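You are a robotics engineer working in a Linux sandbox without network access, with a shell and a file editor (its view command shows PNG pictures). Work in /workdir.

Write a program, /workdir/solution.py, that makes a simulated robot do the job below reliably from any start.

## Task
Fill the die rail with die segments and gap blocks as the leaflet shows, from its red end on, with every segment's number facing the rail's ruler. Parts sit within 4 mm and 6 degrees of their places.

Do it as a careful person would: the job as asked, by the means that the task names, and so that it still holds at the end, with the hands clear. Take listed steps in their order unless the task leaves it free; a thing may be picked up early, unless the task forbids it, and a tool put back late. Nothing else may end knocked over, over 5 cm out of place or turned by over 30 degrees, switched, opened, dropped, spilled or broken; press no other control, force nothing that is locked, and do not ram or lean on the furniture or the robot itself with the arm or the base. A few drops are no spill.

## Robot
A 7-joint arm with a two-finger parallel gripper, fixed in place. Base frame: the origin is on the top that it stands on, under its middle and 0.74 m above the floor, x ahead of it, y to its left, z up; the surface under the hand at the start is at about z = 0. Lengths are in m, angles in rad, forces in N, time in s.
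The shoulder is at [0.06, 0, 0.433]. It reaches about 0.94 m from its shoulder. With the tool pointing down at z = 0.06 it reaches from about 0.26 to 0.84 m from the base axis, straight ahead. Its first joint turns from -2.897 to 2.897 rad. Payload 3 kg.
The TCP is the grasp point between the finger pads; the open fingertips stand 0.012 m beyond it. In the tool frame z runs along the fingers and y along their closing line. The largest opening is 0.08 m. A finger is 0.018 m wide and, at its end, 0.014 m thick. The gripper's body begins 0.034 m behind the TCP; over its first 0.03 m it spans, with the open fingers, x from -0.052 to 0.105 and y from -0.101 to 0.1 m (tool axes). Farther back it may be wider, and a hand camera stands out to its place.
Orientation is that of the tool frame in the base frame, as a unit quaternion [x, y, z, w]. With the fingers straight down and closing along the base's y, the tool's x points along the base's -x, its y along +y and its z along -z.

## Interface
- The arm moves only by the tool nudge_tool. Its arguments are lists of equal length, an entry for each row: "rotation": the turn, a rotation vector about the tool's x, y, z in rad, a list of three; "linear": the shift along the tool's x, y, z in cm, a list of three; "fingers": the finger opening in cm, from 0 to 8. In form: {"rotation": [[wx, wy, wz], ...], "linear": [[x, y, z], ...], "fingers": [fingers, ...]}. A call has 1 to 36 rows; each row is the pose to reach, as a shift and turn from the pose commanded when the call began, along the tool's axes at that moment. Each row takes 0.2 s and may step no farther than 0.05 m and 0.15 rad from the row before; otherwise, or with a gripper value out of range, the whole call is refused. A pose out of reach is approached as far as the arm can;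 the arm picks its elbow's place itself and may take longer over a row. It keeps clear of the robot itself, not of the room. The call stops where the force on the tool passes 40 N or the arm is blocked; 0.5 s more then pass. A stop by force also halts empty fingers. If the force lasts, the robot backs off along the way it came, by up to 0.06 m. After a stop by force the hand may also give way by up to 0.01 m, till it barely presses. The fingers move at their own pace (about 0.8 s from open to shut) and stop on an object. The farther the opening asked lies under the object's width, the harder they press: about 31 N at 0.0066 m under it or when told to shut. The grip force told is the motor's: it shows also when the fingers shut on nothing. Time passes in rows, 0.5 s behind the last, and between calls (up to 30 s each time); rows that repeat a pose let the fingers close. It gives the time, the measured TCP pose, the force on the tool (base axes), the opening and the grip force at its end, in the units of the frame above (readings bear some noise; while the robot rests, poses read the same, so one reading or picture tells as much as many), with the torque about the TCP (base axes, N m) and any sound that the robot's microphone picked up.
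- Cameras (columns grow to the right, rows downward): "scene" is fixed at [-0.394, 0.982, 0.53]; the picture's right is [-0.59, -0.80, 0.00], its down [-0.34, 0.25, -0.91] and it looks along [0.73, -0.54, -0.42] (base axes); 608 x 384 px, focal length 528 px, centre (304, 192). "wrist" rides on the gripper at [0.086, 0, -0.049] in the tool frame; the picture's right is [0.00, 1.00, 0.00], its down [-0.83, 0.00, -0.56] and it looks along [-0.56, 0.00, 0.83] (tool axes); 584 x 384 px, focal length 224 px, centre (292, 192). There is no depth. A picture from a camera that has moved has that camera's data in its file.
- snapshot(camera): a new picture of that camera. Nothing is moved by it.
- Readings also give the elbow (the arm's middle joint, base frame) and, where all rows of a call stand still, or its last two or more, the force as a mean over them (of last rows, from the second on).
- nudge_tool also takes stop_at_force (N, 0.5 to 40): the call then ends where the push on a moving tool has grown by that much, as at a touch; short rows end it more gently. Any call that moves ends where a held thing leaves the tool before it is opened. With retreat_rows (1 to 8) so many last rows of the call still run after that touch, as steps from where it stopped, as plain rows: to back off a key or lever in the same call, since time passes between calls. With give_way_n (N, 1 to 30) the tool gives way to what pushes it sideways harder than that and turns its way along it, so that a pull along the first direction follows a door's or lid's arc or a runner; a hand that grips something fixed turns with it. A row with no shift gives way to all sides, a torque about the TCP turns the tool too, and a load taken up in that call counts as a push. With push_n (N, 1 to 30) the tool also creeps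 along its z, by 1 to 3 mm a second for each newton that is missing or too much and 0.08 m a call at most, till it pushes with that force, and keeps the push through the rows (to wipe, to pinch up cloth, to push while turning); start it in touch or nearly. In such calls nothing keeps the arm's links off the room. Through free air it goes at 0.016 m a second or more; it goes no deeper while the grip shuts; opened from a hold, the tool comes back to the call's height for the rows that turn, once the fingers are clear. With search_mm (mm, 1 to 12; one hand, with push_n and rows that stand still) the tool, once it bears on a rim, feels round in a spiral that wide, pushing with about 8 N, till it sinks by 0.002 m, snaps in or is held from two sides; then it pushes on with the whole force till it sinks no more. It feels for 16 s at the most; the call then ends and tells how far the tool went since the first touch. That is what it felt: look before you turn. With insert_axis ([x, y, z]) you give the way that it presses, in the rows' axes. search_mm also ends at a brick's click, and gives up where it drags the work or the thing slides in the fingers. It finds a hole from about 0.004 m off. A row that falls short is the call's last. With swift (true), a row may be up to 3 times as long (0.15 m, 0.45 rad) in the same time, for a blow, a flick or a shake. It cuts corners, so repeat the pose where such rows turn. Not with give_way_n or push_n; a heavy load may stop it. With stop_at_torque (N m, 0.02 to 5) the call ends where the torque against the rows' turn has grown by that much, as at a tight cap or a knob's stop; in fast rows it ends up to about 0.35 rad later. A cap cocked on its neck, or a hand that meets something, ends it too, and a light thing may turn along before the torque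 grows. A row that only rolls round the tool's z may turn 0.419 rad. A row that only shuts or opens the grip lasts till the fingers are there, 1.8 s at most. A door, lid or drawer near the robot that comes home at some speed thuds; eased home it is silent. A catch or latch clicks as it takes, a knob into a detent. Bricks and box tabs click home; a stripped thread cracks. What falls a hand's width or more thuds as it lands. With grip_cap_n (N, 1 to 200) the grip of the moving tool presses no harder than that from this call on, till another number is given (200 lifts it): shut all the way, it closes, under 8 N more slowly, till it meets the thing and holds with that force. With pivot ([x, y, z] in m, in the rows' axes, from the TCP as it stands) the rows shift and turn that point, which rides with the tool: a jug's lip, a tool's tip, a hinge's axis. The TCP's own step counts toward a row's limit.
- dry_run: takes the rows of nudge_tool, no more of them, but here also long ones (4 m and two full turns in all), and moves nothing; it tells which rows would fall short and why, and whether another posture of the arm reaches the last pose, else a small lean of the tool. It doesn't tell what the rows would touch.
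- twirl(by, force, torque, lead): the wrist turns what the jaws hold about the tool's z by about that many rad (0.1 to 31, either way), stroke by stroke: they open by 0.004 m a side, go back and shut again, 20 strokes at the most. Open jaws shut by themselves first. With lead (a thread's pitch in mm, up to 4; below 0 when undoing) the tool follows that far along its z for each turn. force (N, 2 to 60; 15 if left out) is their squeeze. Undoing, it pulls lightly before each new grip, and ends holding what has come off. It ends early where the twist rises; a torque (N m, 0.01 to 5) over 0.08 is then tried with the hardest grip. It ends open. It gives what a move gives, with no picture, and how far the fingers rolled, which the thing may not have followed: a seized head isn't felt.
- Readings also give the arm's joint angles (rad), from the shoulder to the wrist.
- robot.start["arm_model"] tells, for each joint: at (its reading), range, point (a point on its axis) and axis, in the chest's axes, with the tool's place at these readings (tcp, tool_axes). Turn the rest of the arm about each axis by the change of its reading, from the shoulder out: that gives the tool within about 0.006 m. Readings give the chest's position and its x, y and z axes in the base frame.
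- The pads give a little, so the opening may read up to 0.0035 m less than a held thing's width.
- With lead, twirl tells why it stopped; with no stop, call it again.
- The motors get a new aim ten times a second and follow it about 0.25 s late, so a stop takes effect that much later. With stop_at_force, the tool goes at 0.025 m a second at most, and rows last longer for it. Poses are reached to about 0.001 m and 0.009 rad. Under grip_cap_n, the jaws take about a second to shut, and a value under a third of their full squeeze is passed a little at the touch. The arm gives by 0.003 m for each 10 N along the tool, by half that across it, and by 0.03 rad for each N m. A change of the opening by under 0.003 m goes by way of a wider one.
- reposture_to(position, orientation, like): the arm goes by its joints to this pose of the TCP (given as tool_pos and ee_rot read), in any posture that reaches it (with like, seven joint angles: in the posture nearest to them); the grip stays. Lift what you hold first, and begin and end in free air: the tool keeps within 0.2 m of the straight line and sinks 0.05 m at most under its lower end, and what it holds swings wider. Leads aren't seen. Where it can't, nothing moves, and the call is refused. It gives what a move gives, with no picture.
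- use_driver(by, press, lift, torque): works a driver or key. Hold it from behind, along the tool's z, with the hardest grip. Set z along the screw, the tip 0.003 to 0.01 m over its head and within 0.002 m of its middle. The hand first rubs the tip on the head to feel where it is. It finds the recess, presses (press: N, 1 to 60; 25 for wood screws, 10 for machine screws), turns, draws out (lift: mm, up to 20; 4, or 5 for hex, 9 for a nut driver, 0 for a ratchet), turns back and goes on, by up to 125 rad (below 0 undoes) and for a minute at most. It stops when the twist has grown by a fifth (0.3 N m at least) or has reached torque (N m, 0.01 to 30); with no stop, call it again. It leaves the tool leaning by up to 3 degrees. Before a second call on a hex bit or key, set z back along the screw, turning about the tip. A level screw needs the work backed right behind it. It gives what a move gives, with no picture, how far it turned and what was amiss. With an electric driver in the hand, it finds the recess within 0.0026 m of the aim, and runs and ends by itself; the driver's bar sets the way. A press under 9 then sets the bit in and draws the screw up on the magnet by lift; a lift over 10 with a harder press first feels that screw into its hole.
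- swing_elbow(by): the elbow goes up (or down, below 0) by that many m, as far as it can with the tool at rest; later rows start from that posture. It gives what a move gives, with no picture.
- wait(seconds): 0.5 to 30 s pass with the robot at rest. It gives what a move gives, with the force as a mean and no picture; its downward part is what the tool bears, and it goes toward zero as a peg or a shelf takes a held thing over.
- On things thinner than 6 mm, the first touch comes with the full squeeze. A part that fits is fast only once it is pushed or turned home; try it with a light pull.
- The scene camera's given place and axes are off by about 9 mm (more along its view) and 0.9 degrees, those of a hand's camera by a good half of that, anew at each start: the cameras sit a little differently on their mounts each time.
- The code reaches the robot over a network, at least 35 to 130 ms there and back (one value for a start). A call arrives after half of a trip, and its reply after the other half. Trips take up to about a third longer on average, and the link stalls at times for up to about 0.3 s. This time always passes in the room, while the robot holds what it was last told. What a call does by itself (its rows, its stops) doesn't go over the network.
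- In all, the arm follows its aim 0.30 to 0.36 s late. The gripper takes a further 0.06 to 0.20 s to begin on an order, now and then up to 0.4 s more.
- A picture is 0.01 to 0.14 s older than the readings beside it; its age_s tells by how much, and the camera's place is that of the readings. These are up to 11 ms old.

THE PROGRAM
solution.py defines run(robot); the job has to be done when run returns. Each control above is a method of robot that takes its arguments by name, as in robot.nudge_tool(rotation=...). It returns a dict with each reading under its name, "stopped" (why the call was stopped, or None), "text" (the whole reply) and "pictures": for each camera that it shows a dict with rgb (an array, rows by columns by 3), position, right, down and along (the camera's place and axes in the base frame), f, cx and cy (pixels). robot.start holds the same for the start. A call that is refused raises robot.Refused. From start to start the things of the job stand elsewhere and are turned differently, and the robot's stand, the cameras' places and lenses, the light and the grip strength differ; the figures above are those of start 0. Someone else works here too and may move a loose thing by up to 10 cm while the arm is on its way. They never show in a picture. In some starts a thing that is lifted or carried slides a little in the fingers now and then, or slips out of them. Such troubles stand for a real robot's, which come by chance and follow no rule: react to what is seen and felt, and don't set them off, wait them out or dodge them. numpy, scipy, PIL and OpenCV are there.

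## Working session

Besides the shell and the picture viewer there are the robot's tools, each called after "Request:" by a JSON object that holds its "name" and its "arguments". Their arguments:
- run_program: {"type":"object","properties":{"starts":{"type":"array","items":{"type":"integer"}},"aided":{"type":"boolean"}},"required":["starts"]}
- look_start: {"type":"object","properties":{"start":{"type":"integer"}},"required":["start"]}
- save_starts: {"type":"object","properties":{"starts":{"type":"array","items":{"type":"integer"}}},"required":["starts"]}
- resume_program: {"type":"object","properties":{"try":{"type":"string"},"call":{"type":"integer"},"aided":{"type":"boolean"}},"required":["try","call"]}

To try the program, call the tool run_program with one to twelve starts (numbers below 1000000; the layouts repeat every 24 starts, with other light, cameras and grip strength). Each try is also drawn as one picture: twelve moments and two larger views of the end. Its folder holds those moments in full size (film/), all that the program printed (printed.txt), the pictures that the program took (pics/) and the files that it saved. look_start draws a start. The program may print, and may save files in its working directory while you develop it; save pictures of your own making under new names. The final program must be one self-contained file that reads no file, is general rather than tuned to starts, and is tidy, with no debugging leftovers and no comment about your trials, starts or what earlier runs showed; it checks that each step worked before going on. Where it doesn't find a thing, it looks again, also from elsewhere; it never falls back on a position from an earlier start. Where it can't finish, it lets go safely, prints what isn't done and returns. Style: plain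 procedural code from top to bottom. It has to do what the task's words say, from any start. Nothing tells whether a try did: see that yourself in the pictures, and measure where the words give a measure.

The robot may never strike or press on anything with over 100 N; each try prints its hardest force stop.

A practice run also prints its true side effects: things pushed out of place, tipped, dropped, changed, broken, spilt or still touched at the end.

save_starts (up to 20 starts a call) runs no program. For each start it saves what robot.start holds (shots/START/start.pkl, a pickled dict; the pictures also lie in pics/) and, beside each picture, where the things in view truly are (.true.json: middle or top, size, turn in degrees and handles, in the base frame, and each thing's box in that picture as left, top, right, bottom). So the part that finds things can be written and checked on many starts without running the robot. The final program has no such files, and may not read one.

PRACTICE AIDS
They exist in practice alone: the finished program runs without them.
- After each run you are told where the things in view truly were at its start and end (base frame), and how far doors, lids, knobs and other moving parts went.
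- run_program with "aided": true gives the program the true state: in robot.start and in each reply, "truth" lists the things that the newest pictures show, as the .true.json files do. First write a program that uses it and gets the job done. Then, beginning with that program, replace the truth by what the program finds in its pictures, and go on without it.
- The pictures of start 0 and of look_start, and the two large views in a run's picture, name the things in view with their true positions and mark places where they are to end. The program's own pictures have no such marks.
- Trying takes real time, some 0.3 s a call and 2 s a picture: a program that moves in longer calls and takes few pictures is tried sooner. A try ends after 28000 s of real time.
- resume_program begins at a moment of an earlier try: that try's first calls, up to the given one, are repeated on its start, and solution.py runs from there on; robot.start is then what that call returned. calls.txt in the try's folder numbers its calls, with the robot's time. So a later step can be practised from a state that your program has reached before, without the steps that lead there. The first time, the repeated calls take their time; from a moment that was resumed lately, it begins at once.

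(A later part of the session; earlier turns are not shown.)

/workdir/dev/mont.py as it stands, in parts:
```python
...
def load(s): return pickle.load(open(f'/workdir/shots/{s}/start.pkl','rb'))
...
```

View /workdir/runs/004_start0/film.png

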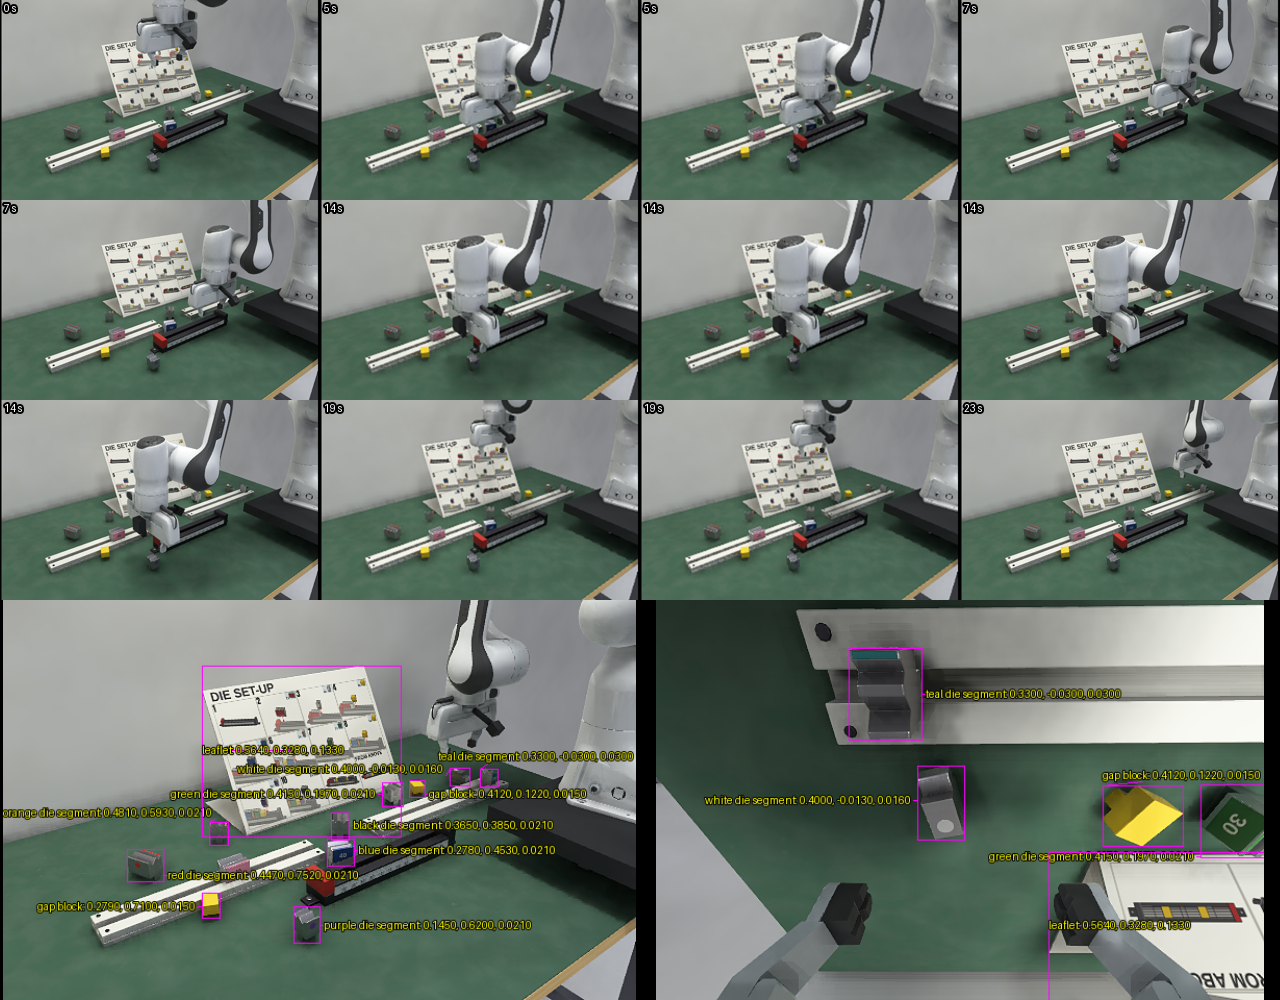

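```bash
cd /workdir; cat > dev/grid.py <<'E'
import sys
from PIL import Image, ImageDraw
# usage: grid.py out scale cols files...   (file may be path:x0,y0,x1,y1)
out=sys.argv[1]; sc=float(sys.argv[2]); cols=int(sys.argv[3]); ims=[]
for f in sys.argv[4:]:
    box=None
    if ':' in f: f,b=f.split(':'); box=[int(v) for v in b.split(',')]
    im=Image.open(f).convert('RGB')
    if box: im=im.crop(box)
    im=im.resize((int(im.width*sc),int(im.height*sc)),Image.BICUBIC)
    ImageDraw.Draw(im).text((3,3),f.split('/')[-1],fill=(255,0,255))
    ims.append(im)
W=max(i.width for i in ims);H=max(i.height for i in ims)
G=Image.new('RGB',(W*cols,H*((len(ims)+cols-1)//cols)))
for k,i in enumerate(ims): G.paste(i,(k%cols*W,k//cols*H))
G.save(out)
E
P=runs/004_start0/pics; python3 dev/grid.py dev/a.png 1.6 2 $P/004_wrist.png $P/006_wrist.png $P/009_wrist.png $P/012_wrist.png $P/018_wrist.png $P/021_wrist.png
```

```text
(no output)
```

View /workdir/dev/a.png

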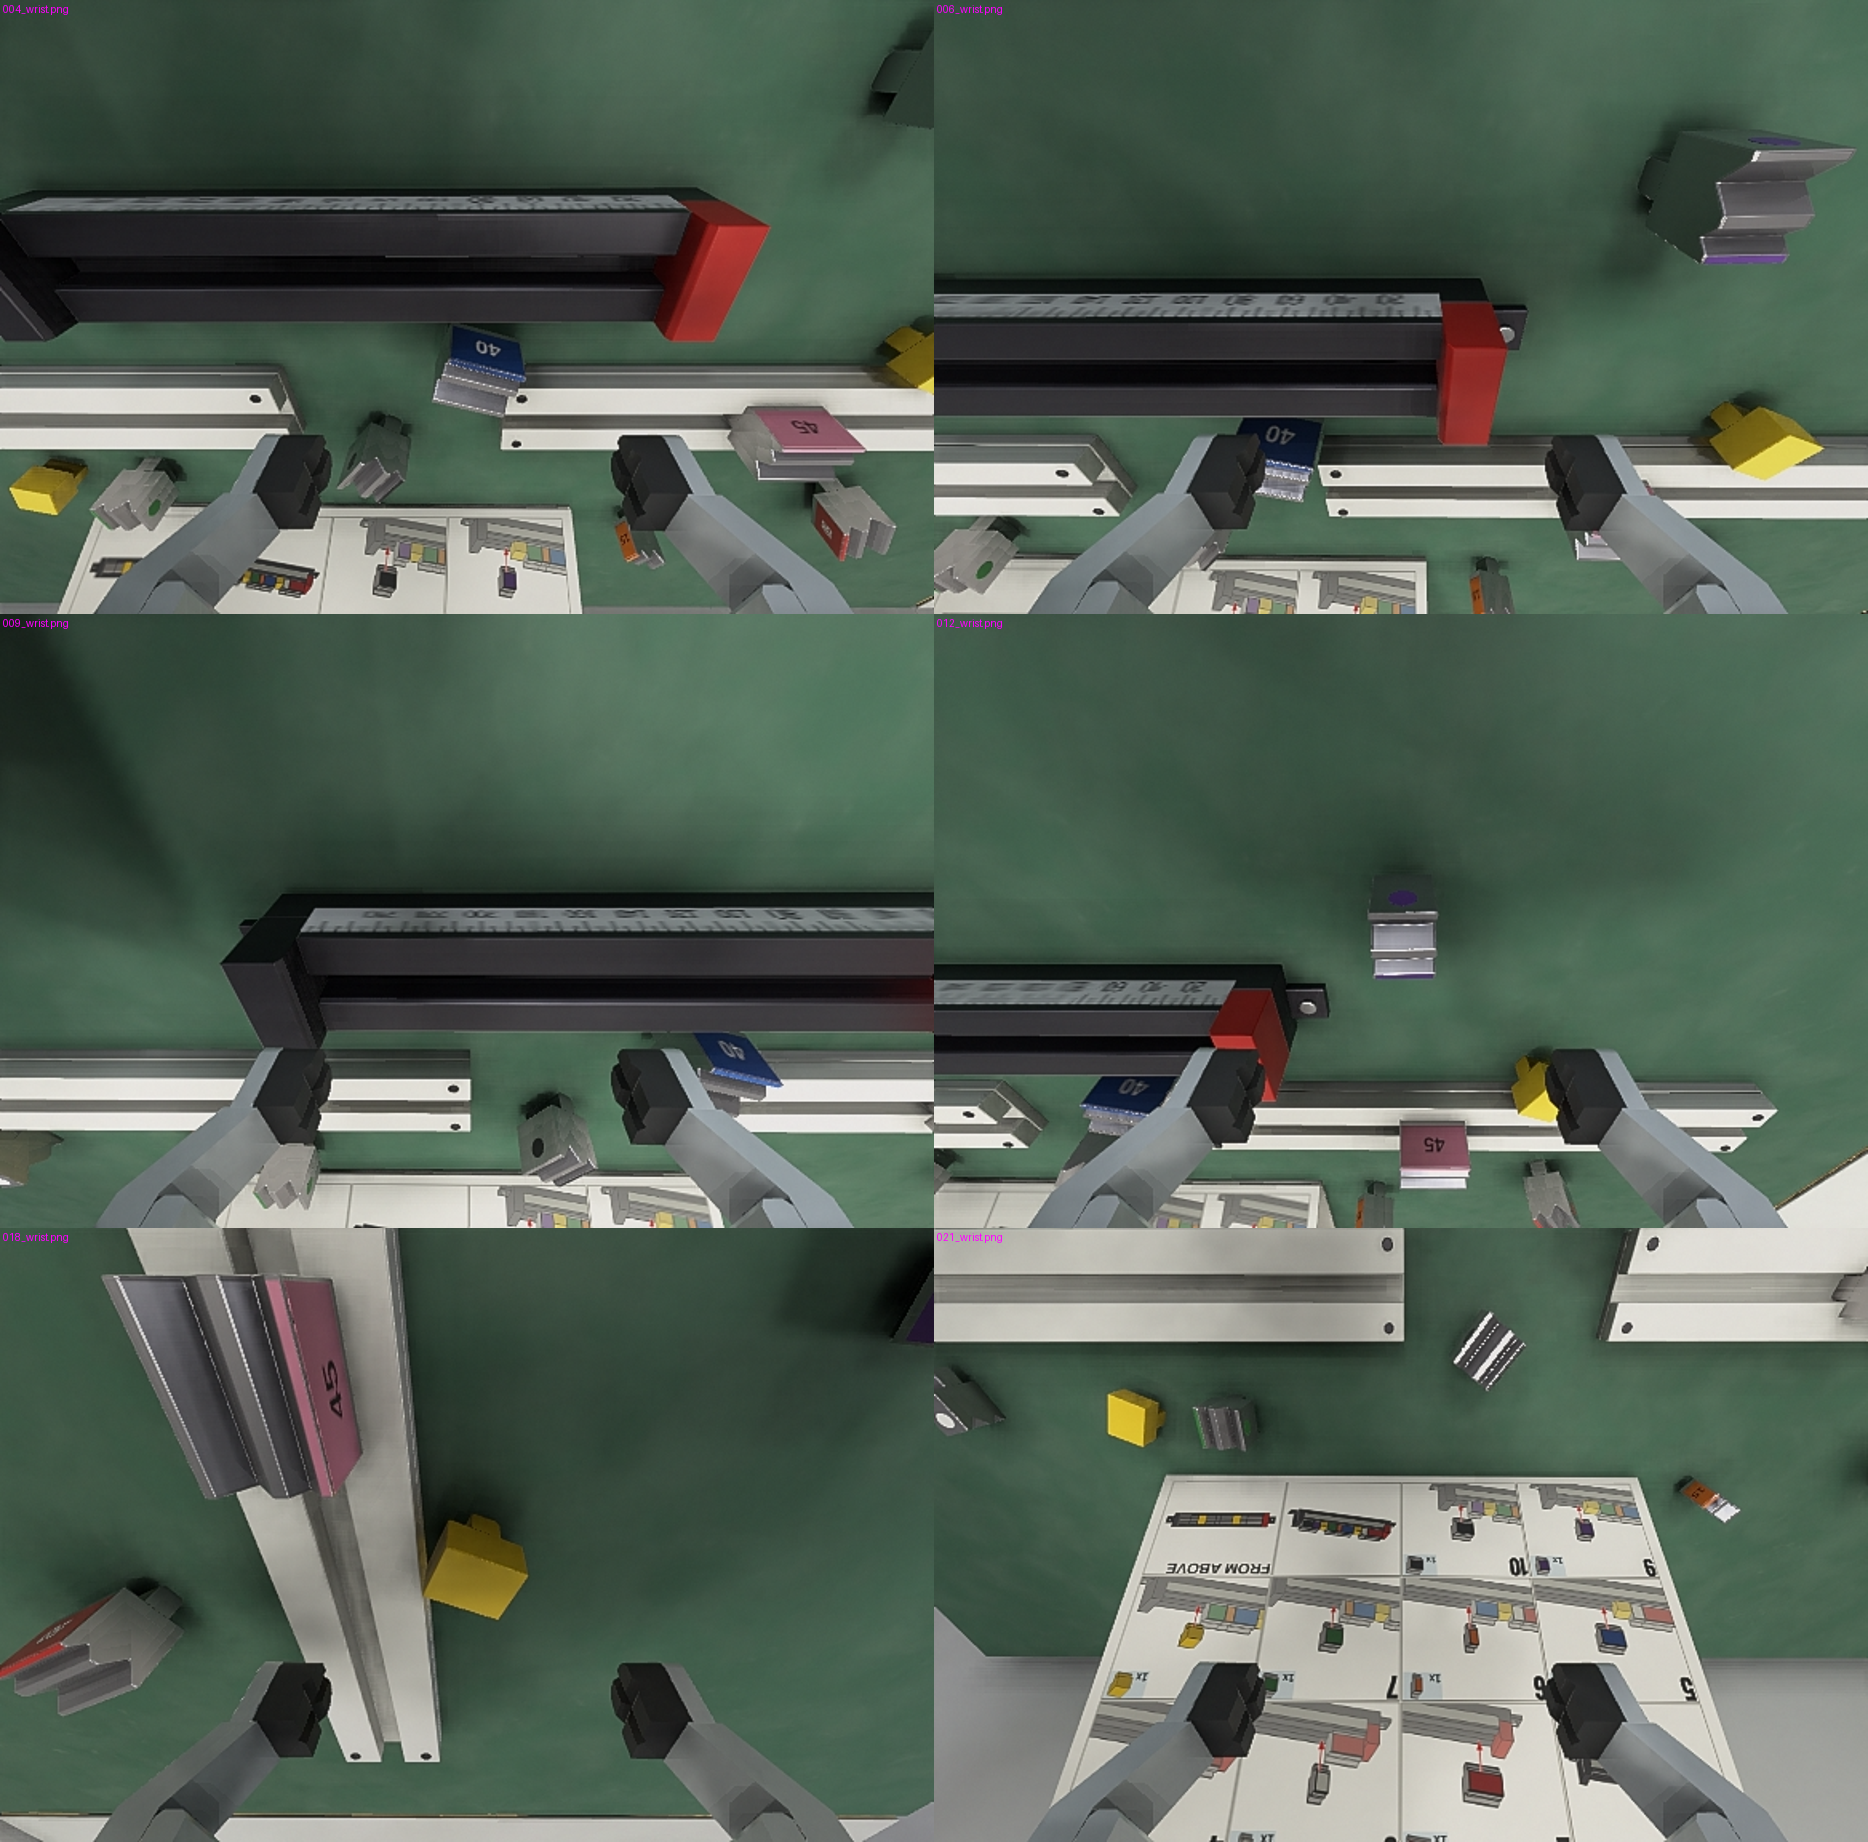

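```bash
cd /workdir; python3 -c "
import pickle,numpy as np
for s in range(24):
    d=pickle.load(open(f'shots/{s}/start.pkl','rb'))
    w=d['pictures']['wrist']
    from scipy.spatial.transform import Rotation as R
    r=R.from_quat(d['ee_rot'])
    print(s,d['chest position'],d['arm_model']['point'][0],d['ee_rot'],r.inv().apply(w['position']-d['tool_pos']).round(4),r.inv().apply(w['along']).round(3),w['rgb'].shape,d['joint angles'])
"; python3 -c "import torch" ; python3 -c "import cv2,scipy,numpy;print(cv2.__version__,scipy.__version__,numpy.__version__)"; pip list 2>/dev/null | head -40; which gcc g++
```

```text
0 [-0.0, 0.0, 0.4332] [0.06, 0.0, 0.0] [0.0, 1.0, 0.0, 0.0] [ 0.086  -0.0001 -0.0488] [-0.562 -0.002  0.827] (384, 584, 3) [1.201, 0.141, 0.035, 2.276, -0.007, 0.724, 1.241]
1 [0.0002, 0.0, 0.433] [0.06, 0.0, 0.0] [0.0, 1.0, 0.0, 0.0] [ 0.0861  0.0001 -0.0485] [-0.563 -0.001  0.826] (384, 584, 3) [-1.084, -0.201, -0.005, 2.691, -0.002, 0.651, -1.089]
2 [-0.0002, 0.0, 0.4329] [0.06, 0.0, 0.0] [-0.001, 1.0, 0.0, 0.0] [ 0.086  -0.0001 -0.0487] [-0.562 -0.002  0.827] (384, 584, 3) [0.318, -0.093, 0.051, 2.623, 0.009, 0.611, 0.361]
3 [0.0, 0.0, 0.4329] [0.06, 0.0, 0.0] [0.0, 1.0, 0.0, 0.0] [ 0.0857 -0.0003 -0.0489] [-0.562  0.001  0.827] (384, 584, 3) [0.686, -0.058, -0.759, 2.644, -0.077, 0.541, -0.007]
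4 [-0.0, -0.0001, 0.4331] [0.06, 0.0, 0.0] [0.0, 1.0, 0.0, 0.0] [ 0.0861  0.0001 -0.0488] [-0.562 -0.001  0.827] (384, 584, 3) [0.689, -0.047, 0.026, 2.597, 0.002, 0.592, 0.714]
5 [-0.0, -0.0001, 0.4328] [0.06, 0.0, 0.0] [0.0, 1.0, 0.0, 0.0] [ 0.0862  0.     -0.0481] [-0.562 -0.     0.827] (384, 584, 3) [0.145, -0.188, -0.264, 2.611, -0.075, 0.714, -0.058]
6 [0.0001, -0.0, 0.4331] [0.06, 0.0, 0.0] [0.0, 1.0, 0.0, 0.0] [ 0.0862  0.     -0.0485] [-0.562 -0.002  0.827] (384, 584, 3) [1.152, -0.065, 0.044, 2.527, 0.005, 0.679, 1.192]
7 [-0.0002, 0.0001, 0.433] [0.06, 0.0, 0.0] [0.0, 1.0, 0.0, 0.0] [ 0.0861 -0.0001 -0.0484] [-0.563 -0.     0.826] (384, 584, 3) [0.695, 0.035, 0.01, 2.314, 0.0, 0.792, 0.705]
8 [0.0001, -0.0, 0.4329] [0.06, 0.0, 0.0] [0.0, 1.0, 0.0, 0.0] [ 0.0862 -0.0002 -0.0487] [-0.563  0.     0.827] (384, 584, 3) [0.195, -0.323, -0.668, 2.539, -0.26, 0.876, -0.279]
9 [-0.0, 0.0, 0.4329] [0.06, 0.0, 0.0] [0.0, 1.0, 0.0, 0.0] [ 0.0857 -0.0001 -0.0488] [-0.563 -0.     0.826] (384, 584, 3) [1.56, 0.077, -0.017, 2.433, 0.002, 0.63, 1.541]
10 [0.0, -0.0, 0.4329] [0.06, 0.0, 0.0] [0.001, 1.0, 0.0, 0.0] [ 0.0858 -0.0003 -0.0487] [-0.562  0.001  0.827] (384, 584, 3) [0.867, -0.037, 0.021, 2.421, 0.002, 0.759, 0.888]
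11 [0.0, -0.0001, 0.433] [0.06, 0.0, 0.0] [0.0, 1.0, 0.0, 0.0] [ 0.0853  0.0004 -0.0471] [-0.563  0.001  0.826] (384, 584, 3) [0.171, 0.089, 0.007, 2.456, -0.002, 0.597, 0.18]
12 [-0.0002, 0.0002, 0.4327] [0.06, 0.0, 0.0] [0.0, 1.0, 0.0, 0.0] [ 0.0857  0.     -0.0486] [-0.563 -0.     0.826] (384, 584, 3) [0.899, -0.047, 0.033, 2.421, 0.002, 0.768, 0.93]
13 [-0.0001, -0.0001, 0.433] [0.06, 0.0, 0.0] [0.0, 1.0, 0.0, 0.0] [ 0.0862  0.0001 -0.0486] [-0.562 -0.001  0.827] (384, 584, 3) [0.593, 0.049, 0.0, 2.337, 0.0, 0.754, 0.595]
14 [-0.0001, 0.0001, 0.433] [0.06, 0.0, 0.0] [0.0, 1.0, 0.0, 0.0] [ 0.0862 -0.0003 -0.0484] [-0.561 -0.     0.828] (384, 584, 3) [0.201, -0.387, 0.023, 2.712, 0.012, 0.817, 0.213]
15 [0.0001, 0.0001, 0.433] [0.06, 0.0, 0.0] [0.0, 1.0, 0.0, 0.0] [ 0.0859  0.0002 -0.0483] [-0.564 -0.     0.826] (384, 584, 3) [0.18, 0.131, 0.007, 2.393, -0.002, 0.618, 0.188]
16 [0.0001, 0.0, 0.4332] [0.06, 0.0, 0.0] [0.0, 1.0, 0.0, 0.0] [ 0.086  -0.0003 -0.0487] [-0.562  0.     0.827] (384, 584, 3) [0.028, 0.073, 0.058, 2.389, -0.007, 0.679, 0.089]
17 [0.0001, 0.0, 0.4331] [0.06, 0.0, 0.0] [0.0, 1.0, 0.0, 0.0] [ 0.0847  0.0003 -0.0467] [-0.562  0.     0.827] (384, 584, 3) [0.972, 0.031, 0.0, 2.26, 0.0, 0.85, 0.972]
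18 [-0.0001, 0.0001, 0.433] [0.06, 0.0, 0.0] [0.0, 1.0, 0.0, 0.0] [ 0.0862  0.     -0.0487] [-0.56  -0.001  0.828] (384, 584, 3) [-0.771, -0.164, -0.031, 2.548, -0.007, 0.757, -0.798]
19 [0.0002, 0.0002, 0.4329] [0.06, 0.0, 0.0] [0.0, 1.0, 0.0, 0.0] [ 0.086  -0.0001 -0.0486] [-0.563  0.001  0.826] (384, 584, 3) [1.25, -0.365, 0.628, 2.719, 0.314, 0.747, 1.611]
20 [-0.0, -0.0, 0.4331] [0.06, 0.0, 0.0] [0.001, 1.0, 0.0, 0.0] [ 0.0863 -0.0002 -0.0485] [-0.563  0.     0.827] (384, 584, 3) [0.991, -0.133, 0.688, 2.525, 0.126, 0.723, 1.58]
21 [0.0001, -0.0001, 0.4331] [0.06, 0.0, 0.0] [0.0, 1.0, 0.0, 0.0] [ 0.0857  0.0001 -0.0491] [-0.562  0.     0.827] (384, 584, 3) [0.023, -0.393, 0.033, 2.773, 0.019, 0.761, 0.038]
22 [-0.0, 0.0001, 0.4328] [0.06, 0.0, 0.0] [0.0, 1.0, 0.0, 0.0] [ 0.0861  0.     -0.0484] [-0.562  0.001  0.827] (384, 584, 3) [0.394, -0.162, -0.59, 2.621, -0.148, 0.661, -0.073]
23 [0.0001, -0.0, 0.433] [0.06, 0.0, 0.0] [0.0, 1.0, 0.0, 0.0] [ 0.0858 -0.0002 -0.0486] [-0.563  0.001  0.827] (384, 584, 3) [1.21, 0.016, 0.002, 2.525, 0.0, 0.6, 1.211]
4.12.0 1.16.1 2.3.5Traceback (most recent call last):
  File "<string>", line 1, in <module>
    import torch
ModuleNotFoundError: No module named 'torch'
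which: no gcc in (/usr/local/sbin:/usr/local/bin:/usr/sbin:/usr/bin:/sbin:/bin)
which: no g++ in (/usr/local/sbin:/usr/local/bin:/usr/sbin:/usr/bin:/sbin:/bin)
```

View /workdir/dev/m2.png

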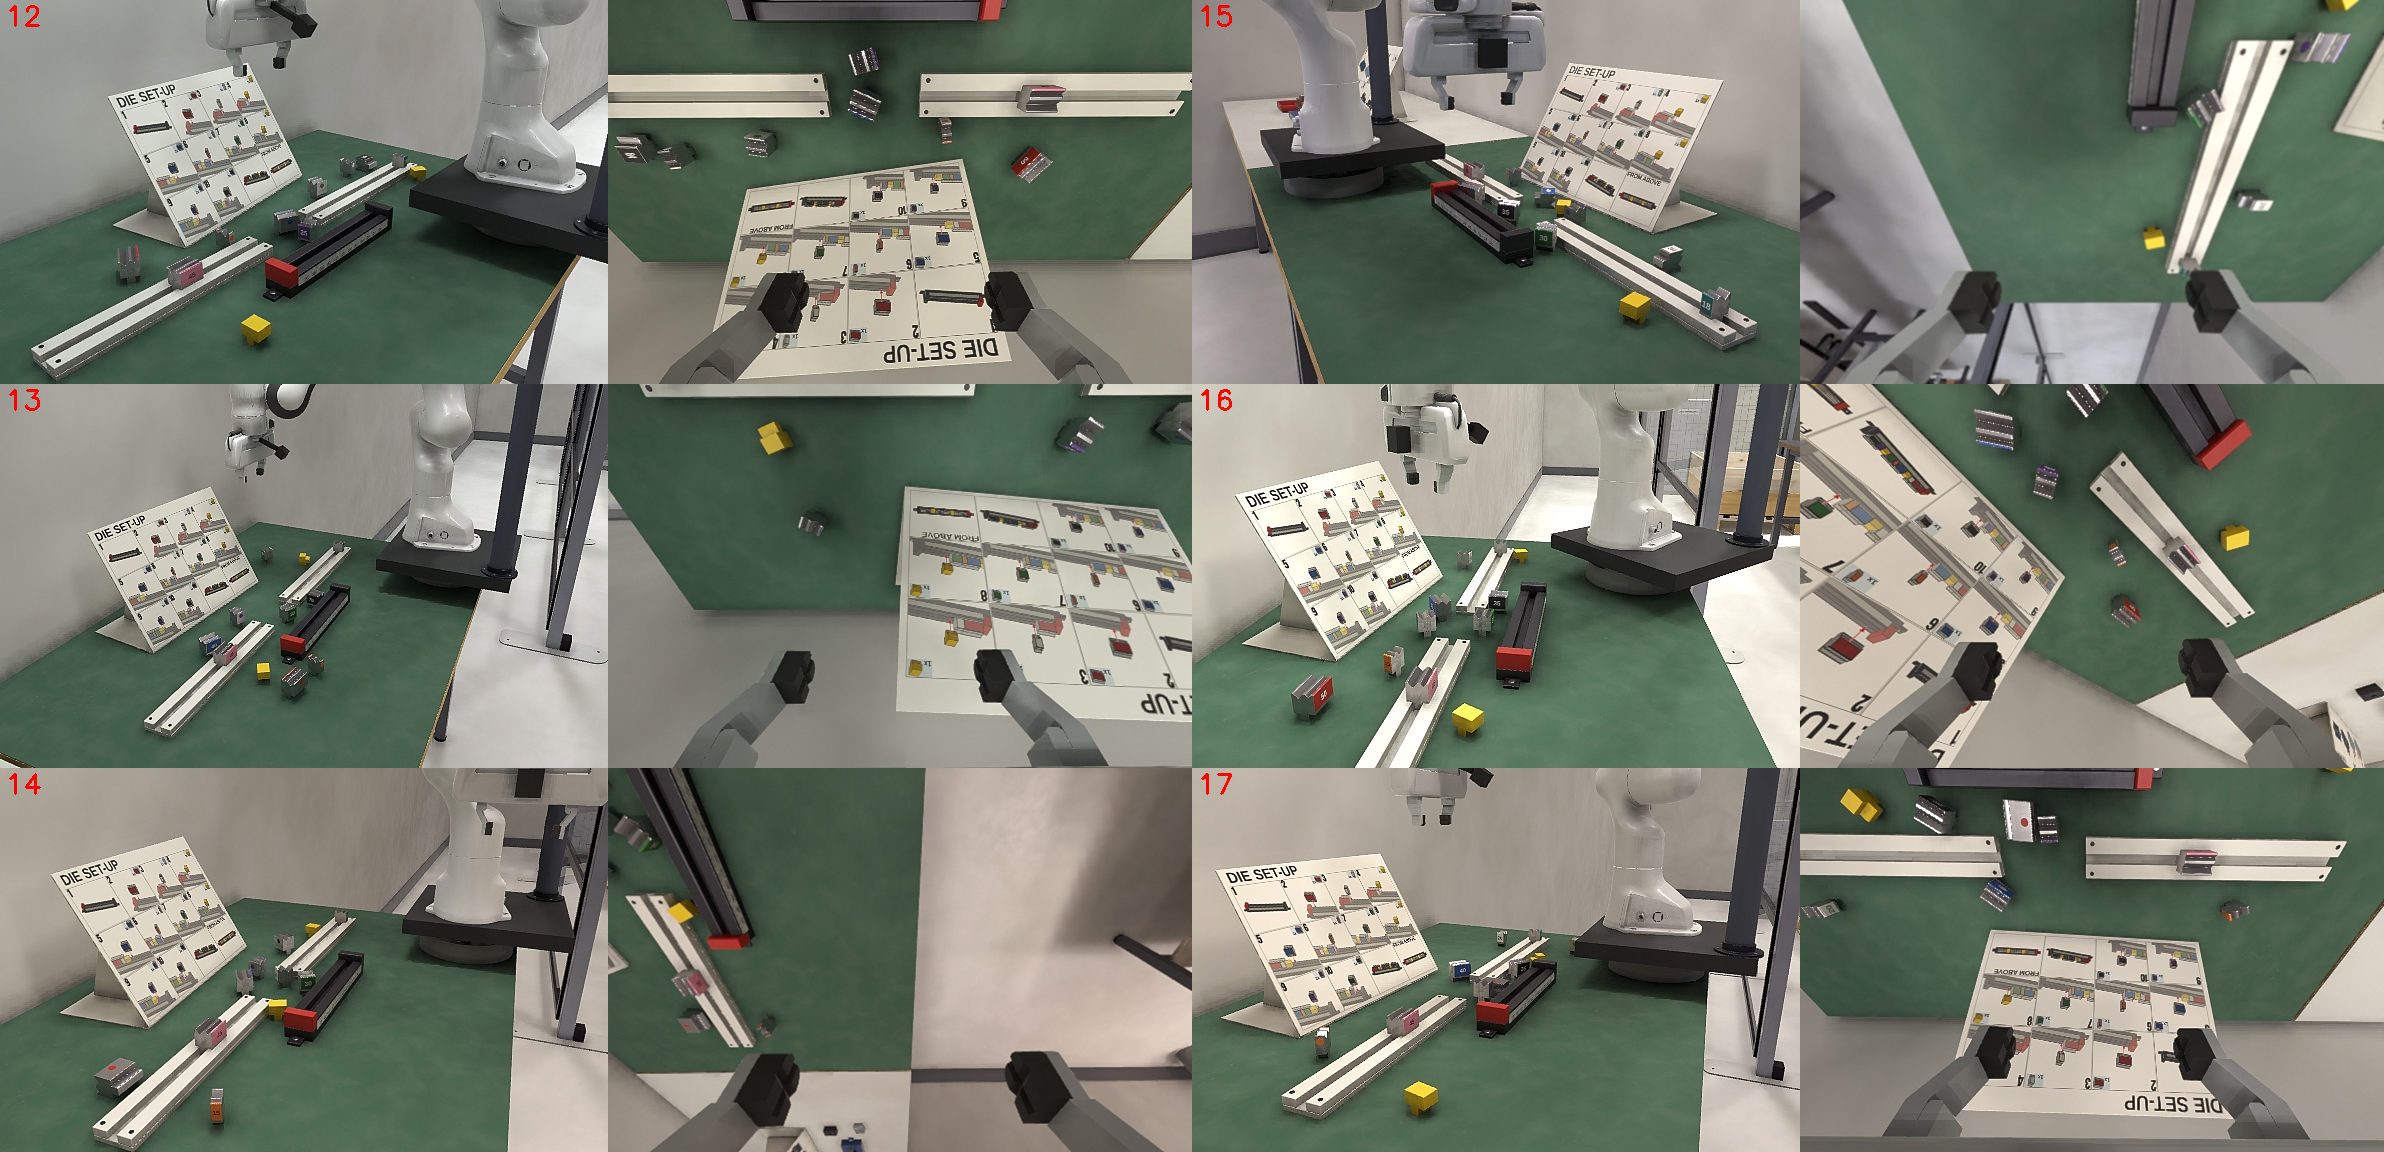

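View /workdir/dev/m3.png

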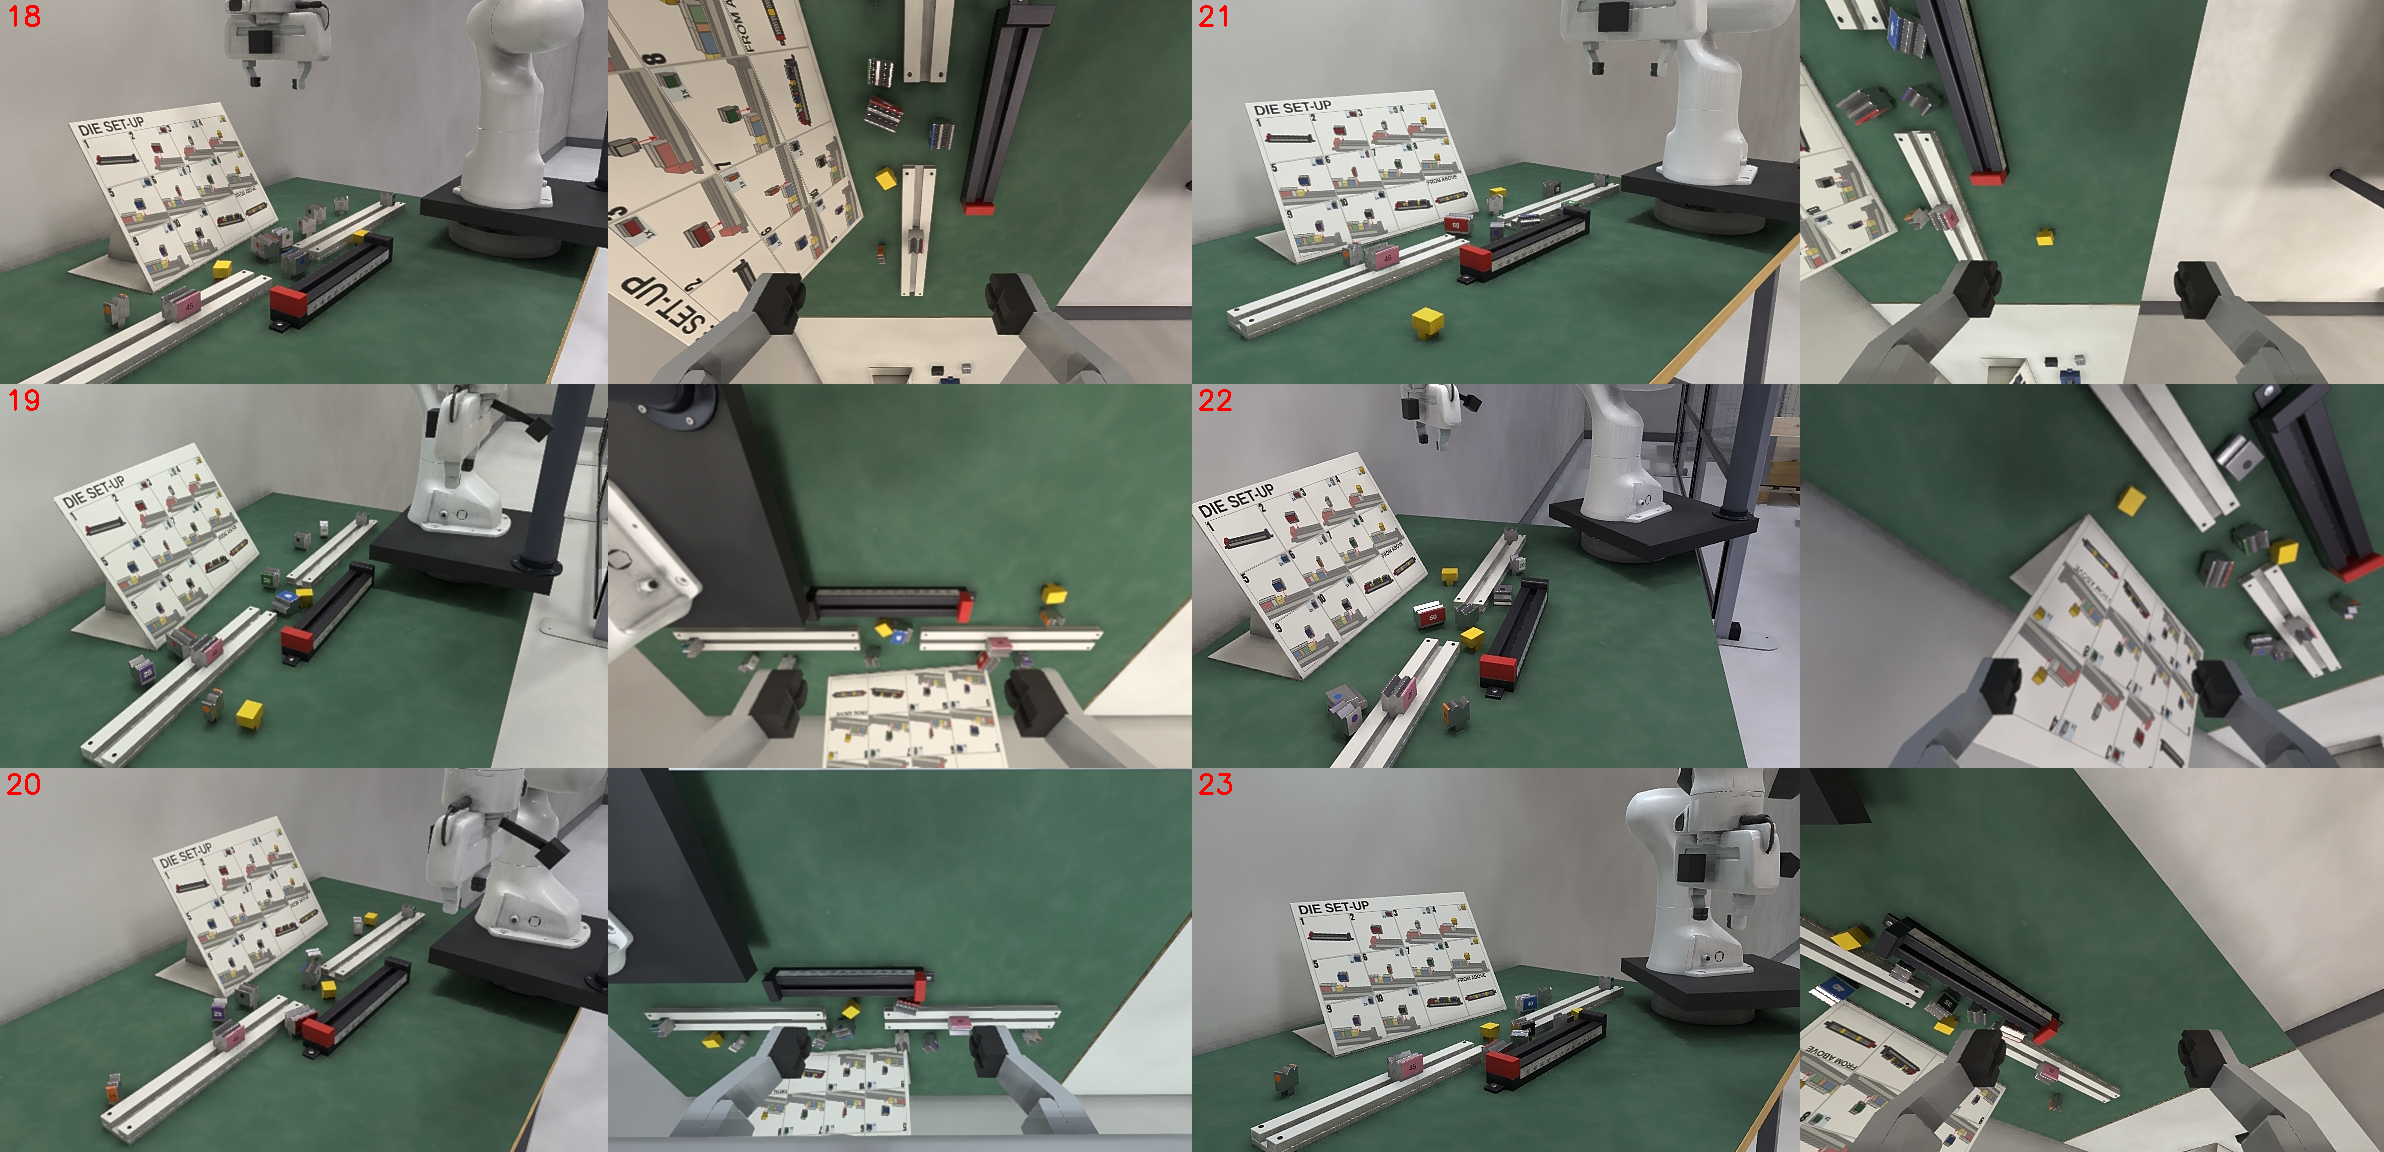

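```bash
cd /workdir; cat > dev/base.py <<'E'
import numpy as np, pickle, time
from scipy.spatial.transform import Rotation as Rot
LOG=[]
def down(yaw, tilt=0.0, roll=0.0):
    return (Rot.from_euler('z',yaw,degrees=True)*Rot.from_quat([0,1,0,0])*Rot.from_euler('y',tilt,degrees=True)*Rot.from_euler('x',roll,degrees=True))
class A:
    def __init__(s,robot):
        s.robot=robot; st=robot.start
        s.p=np.array(st['tool_pos']); s.R=Rot.from_quat(st['ee_rot']); s.r=st
    def go(s,p,R,f=8,step=0.04,hold=1,**k):
        p=np.array(p,float)
        while True:
            d=s.R.inv().apply(p-s.p); w=(s.R.inv()*R).as_rotvec()
            n=int(max(1,np.ceil(np.linalg.norm(d)/step),np.ceil(np.linalg.norm(w)/0.14)))
            m=min(n,36-hold); I=list(range(1,m+1))+[m]*hold
            r=s.robot.nudge_tool(rotation=[list(w*i/n) for i in I],linear=[list(d*100*i/n) for i in I],fingers=[f]*len(I),**k)
            s.p=s.p+s.R.apply(d*m/n); s.R=s.R*Rot.from_rotvec(w*m/n); s.r=r
            if r['stopped'] or np.linalg.norm(s.p-r['tool_pos'])>0.006:
                print('STOP',r['text']); s.p=np.array(r['tool_pos']); s.R=Rot.from_quat(r['ee_rot']); break
            if m==n: break
        return r
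    def snap(s,c='wrist',tag=''):
        r=s.robot.snapshot(camera=c); LOG.append(dict(pic=r['pictures'][c],cam=c,tag=tag,state={k:v for k,v in s.r.items() if k not in('pictures',)},truth=r.get('truth')))
    def save(s): pickle.dump(LOG,open('log.pkl','wb'))
E
cat dev/base.py > solution.py; cat >> solution.py <<'E'
def run(robot):
    a=A(robot)
    c=robot.start['pictures']['scene']
    P=c['position']+0.36*c['along']+0.10*c['down']
    print(P)
    az=np.degrees(np.arctan2(c['along'][1],c['along'][0]))
    el=np.degrees(np.arcsin(-c['along'][2]))
    a.go([0.3,0.4,0.36],down(0))
    # tool z along the picture's down
    Z=np.array(c['down'])
    for name,X in (('side',-np.array(c['right'])),('front',np.array(c['along'])),('side2',np.array(c['right']))):
        X=X-Z*(X@Z);X/=np.linalg.norm(X);Zn=Z/np.linalg.norm(Z)
        R=Rot.from_matrix(np.c_[X,np.cross(Zn,X),Zn])
        r=a.go(P,R); print(r['text']); a.snap('scene',name)
        if name=='front':
            a.go(P,R,f=3.2,hold=5); a.snap('scene',name); a.snap()
    a.save()
E
```

```text
(no output)
```

Request:
{"name": "run_program", "arguments": {"starts": [10]}}

```text
start 10: the program ran to its end; ended at 11 s after 10 calls; force stops 0; side effects: none; picture: runs/005_start10/film.png
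truly, at the start (base frame, m): red die segment middle [0.4, 0.449, 0.021], turned -123.0 degrees; white die segment middle [0.251, 0.049, 0.021], turned -105.0 degrees; gap block middle [0.153, 0.456, 0.015], turned -138.0 degrees; blue die segment middle [0.397, 0.238, 0.021], turned 61.0 degrees; orange die segment middle [0.25, 0.363, 0.016], turned 3.0 degrees; green die segment middle [0.322, 0.223, 0.021], turned -89.0 degrees; gap block middle [0.216, -0.163, 0.015], turned 142.0 degrees; purple die segment middle [0.424, 0.359, 0.021], turned -102.0 degrees; black die segment middle [0.457, -0.023, 0.021], turned -130.0 degrees; pink die segment middle [0.33, 0.49, 0.03], turned -90.0 degrees; leaflet middle [0.588, 0.233, 0.133], turned -90.0 degrees
truly, at the end (base frame, m): red die segment middle [0.4, 0.449, 0.021], turned -123.0 degrees; gap block middle [0.153, 0.456, 0.015], turned -138.0 degrees; blue die segment middle [0.397, 0.238, 0.021], turned 61.0 degrees; orange die segment middle [0.25, 0.363, 0.016], turned 3.0 degrees; green die segment middle [0.322, 0.223, 0.021], turned -89.0 degrees; purple die segment middle [0.424, 0.359, 0.021], turned -102.0 degrees; black die segment middle [0.457, -0.023, 0.021], turned -130.0 degrees; pink die segment middle [0.33, 0.49, 0.03], turned -90.0 degrees
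, 0.6103]
out of reach, approached as far as the arm can: row 13 (row 13: joint 7 at its end (1 is at the shoulder); short by 0.016 m and 0.14 rad)
joints allow a turn about the tool's z of: [0.0, -5.934]
chest position: [-0.0001, -0.0, 0.4329]
chest axes: [[1.0, 0.0001, 0.0], [-0.0001, 1.0, 0.0], [0.0, 0.0, 1.0]]
STOP time_s: 6.0
tool_pos: [0.2158, 0.5551, 0.2895]
ee_rot: [0.726, 0.67, -0.006, -0.156]
contact_force: [-1.1, 0.4, 0.2]
wrist_torque: [-0.01, -0.03, -0.02]
finger_gap: 0.08
finger_force: 0.1
joint angles: [2.492, 0.932, -1.435, 2.112, 1.372, 1.251, 2.073]
elbow: [-0.0967, 0.224, 0.613]
out of reach, approached as far as the arm can: row 1 (row 1: joint 7 at its end (1 is at the shoulder); short by 0.007 m and 0.14 rad)
joints allow a turn about the tool's z of: [0.0, -5.934]
chest position: [0.0, -0.0, 0.4329]
chest axes: [[1.0, 0.0, 0.0], [0.0, 1.0, 0.0], [0.0, 0.0, 1.0]]
time_s: 6.0
tool_pos: [0.2158, 0.5551, 0.2895]
ee_rot: [0.726, 0.67, -0.006, -0.156]
contact_force: [-1.1, 0.4, 0.2]
wrist_torque: [-0.01, -0.03, -0.02]
finger_gap: 0.08
finger_force: 0.1
joint angles: [2.492, 0.932, -1.435, 2.112, 1.372, 1.251, 2.073]
elbow: [-0.0967, 0.224, 0.613]
out of reach, approached as far as the arm can: row 1 (row 1: joint 7 at its end (1 is at the shoulder); short by 0.007 m and 0.14 rad)
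joints allow a turn about the tool's z of: [0.0, -5.934]
chest position: [0.0, -0.0, 0.4329]
chest axes: [[1.0, 0.0, 0.0], [0.0, 1.0, 0.0], [0.0, 0.0, 1.0]]
STOP time_s: 7.6
tool_pos: [0.2158, 0.5551, 0.2895]
ee_rot: [0.726, 0.67, -0.006, -0.156]
contact_force: [-0.3, -0.3, 0.2]
wrist_torque: [0.03, -0.01, 0.0]
finger_gap: 0.0324
finger_force: 0.1
joint angles: [2.492, 0.932, -1.435, 2.112, 1.372, 1.251, 2.073]
elbow: [-0.0967, 0.224, 0.613]
out of reach, approached as far as the arm can: row 1 (row 1: joint 7 at its end (1 is at the shoulder); short by 0.007 m and 0.14 rad)
joints allow a turn about the tool's z of: [0.0, -5.934]
chest position: [0.0, -0.0, 0.4329]
chest axes: [[1.0, 0.0, 0.0], [0.0, 1.0, 0.0], [0.0, 0.0, 1.0]]
time_s: 11.3
tool_pos: [0.1504, 0.6844, 0.2293]
ee_rot: [-0.03, 0.976, 0.214, -0.007]
contact_force: [-0.8, 0.9, -0.5]
wrist_torque: [0.01, 0.01, -0.01]
finger_gap: 0.0798
finger_force: 0.0
joint angles: [2.41, 1.049, -1.122, 1.841, 1.56, 0.799, 0.48]
elbow: [-0.107, 0.2502, 0.5607]
joints allow a turn about the tool's z of: [1.571, -4.014]
chest position: [0.0, -0.0, 0.4329]
chest axes: [[1.0, 0.0, 0.0], [0.0, 1.0, 0.0], [0.0, 0.0, 1.0]]
```

```bash
cd /workdir; cat dev/base.py > solution.py; cat >> solution.py <<'E'
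def run(robot):
    a=A(robot)
    c=robot.start['pictures']['scene']
    P=c['position']+0.34*c['along']+0.10*c['down']
    a.go([0.3,0.4,0.36],down(0))
    Z=np.array(c['down'])
    for name,X in (('side',np.array(c['right'])),('back',np.array(c['along'])*-1),('side2',-np.array(c['right'])),('front',np.array(c['along']))):
        X=X-Z*(X@Z);X/=np.linalg.norm(X);Zn=Z/np.linalg.norm(Z)
        R=Rot.from_matrix(np.c_[X,np.cross(Zn,X),Zn])
        r=a.go(P,R); a.snap('scene',name)
        if name=='back':
            a.go(P,R,f=3.2,hold=5); a.snap('scene',name); a.snap()
    a.save()
E
```

```text
(no output)
```

Request:
{"name": "run_program", "arguments": {"starts": [34], "aided": true}}

```text
start 34: the program ran to its end; ended at 14 s after 12 calls; force stops 0; side effects: none; picture: runs/006_start34/film.png
truly, at the start (base frame, m): red die segment middle [0.4, 0.449, 0.021], turned -123.0 degrees; white die segment middle [0.251, 0.049, 0.021], turned -105.0 degrees; gap block middle [0.153, 0.456, 0.015], turned -138.0 degrees; blue die segment middle [0.397, 0.238, 0.021], turned 61.0 degrees; orange die segment middle [0.25, 0.363, 0.016], turned 3.0 degrees; green die segment middle [0.322, 0.223, 0.021], turned -89.0 degrees; gap block middle [0.216, -0.163, 0.015], turned 142.0 degrees; purple die segment middle [0.424, 0.359, 0.021], turned -102.0 degrees; black die segment middle [0.457, -0.023, 0.021], turned -130.0 degrees; pink die segment middle [0.33, 0.49, 0.03], turned -90.0 degrees; leaflet middle [0.588, 0.233, 0.133], turned -90.0 degrees
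truly, at the end (base frame, m): red die segment middle [0.4, 0.449, 0.021], turned -123.0 degrees; gap block middle [0.153, 0.456, 0.015], turned -138.0 degrees; orange die segment middle [0.25, 0.363, 0.016], turned 3.0 degrees; purple die segment middle [0.424, 0.359, 0.021], turned -102.0 degrees; pink die segment middle [0.33, 0.49, 0.03], turned -90.0 degrees
```

```bash
cd /workdir; cat > dev/handview.py <<'E'
import pickle,numpy as np,cv2
from scipy.spatial.transform import Rotation as Rot
from PIL import Image
L=pickle.load(open('runs/006_start34/log.pkl','rb'))
outs=[]
for e in L:
    if e['cam']!='scene': continue
    c=e['pic'];st=e['state'];R=Rot.from_quat(st['ee_rot']);p=np.array(st['tool_pos'])
    # rectify onto the tool plane facing the camera
    ax=0 if e['tag'].startswith('side') else 1
    s=2.5
    u,v=np.meshgrid(np.arange(-130,130,1/s),np.arange(-200,40,1/s))
    Q=np.zeros(u.shape+(3,));Q[...,ax]=u/1000;Q[...,2]=v/1000
    W=R.apply(Q.reshape(-1,3))+p-c['position']
    z=W@c['along'];x=(W@c['right'])/z*c['f']+c['cx']-.5;y=(W@c['down'])/z*c['f']+c['cy']-.5
    im=cv2.remap(c['rgb'],x.reshape(u.shape).astype('f4'),y.reshape(u.shape).astype('f4'),cv2.INTER_CUBIC)
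    o=im.copy()
    for k in range(-120,130,20):
        cv2.line(o,(int((k+130)*s),0),(int((k+130)*s),1000),(255,0,0),1);cv2.putText(o,str(k),(int((k+130)*s),12),0,0.4,(255,255,0))
    for k in range(-200,40,20):
        cv2.line(o,(0,int((k+200)*s)),(1000,int((k+200)*s)),(255,0,0),1);cv2.putText(o,str(k),(0,int((k+200)*s)),0,0.4,(255,255,0))
    outs.append(cv2.addWeighted(im,.6,o,.4,0)); print(e['tag'],R.inv().apply(c['position']-p))
outs.append(outs[0]*0)
Image.fromarray(np.vstack([np.hstack(outs[:3]),np.hstack(outs[3:6])])).save('dev/a.png')
E
python3 dev/handview.py
```

```text
side [ 0.00074367  0.33989474 -0.0998774 ]
back [ 0.33967039  0.00187744 -0.09885623]
back [ 0.33964178  0.00043665 -0.09884133]
side2 [ 0.33894534 -0.02203824 -0.09981914]
front [ 0.33903468 -0.02202756 -0.0997755 ]
```

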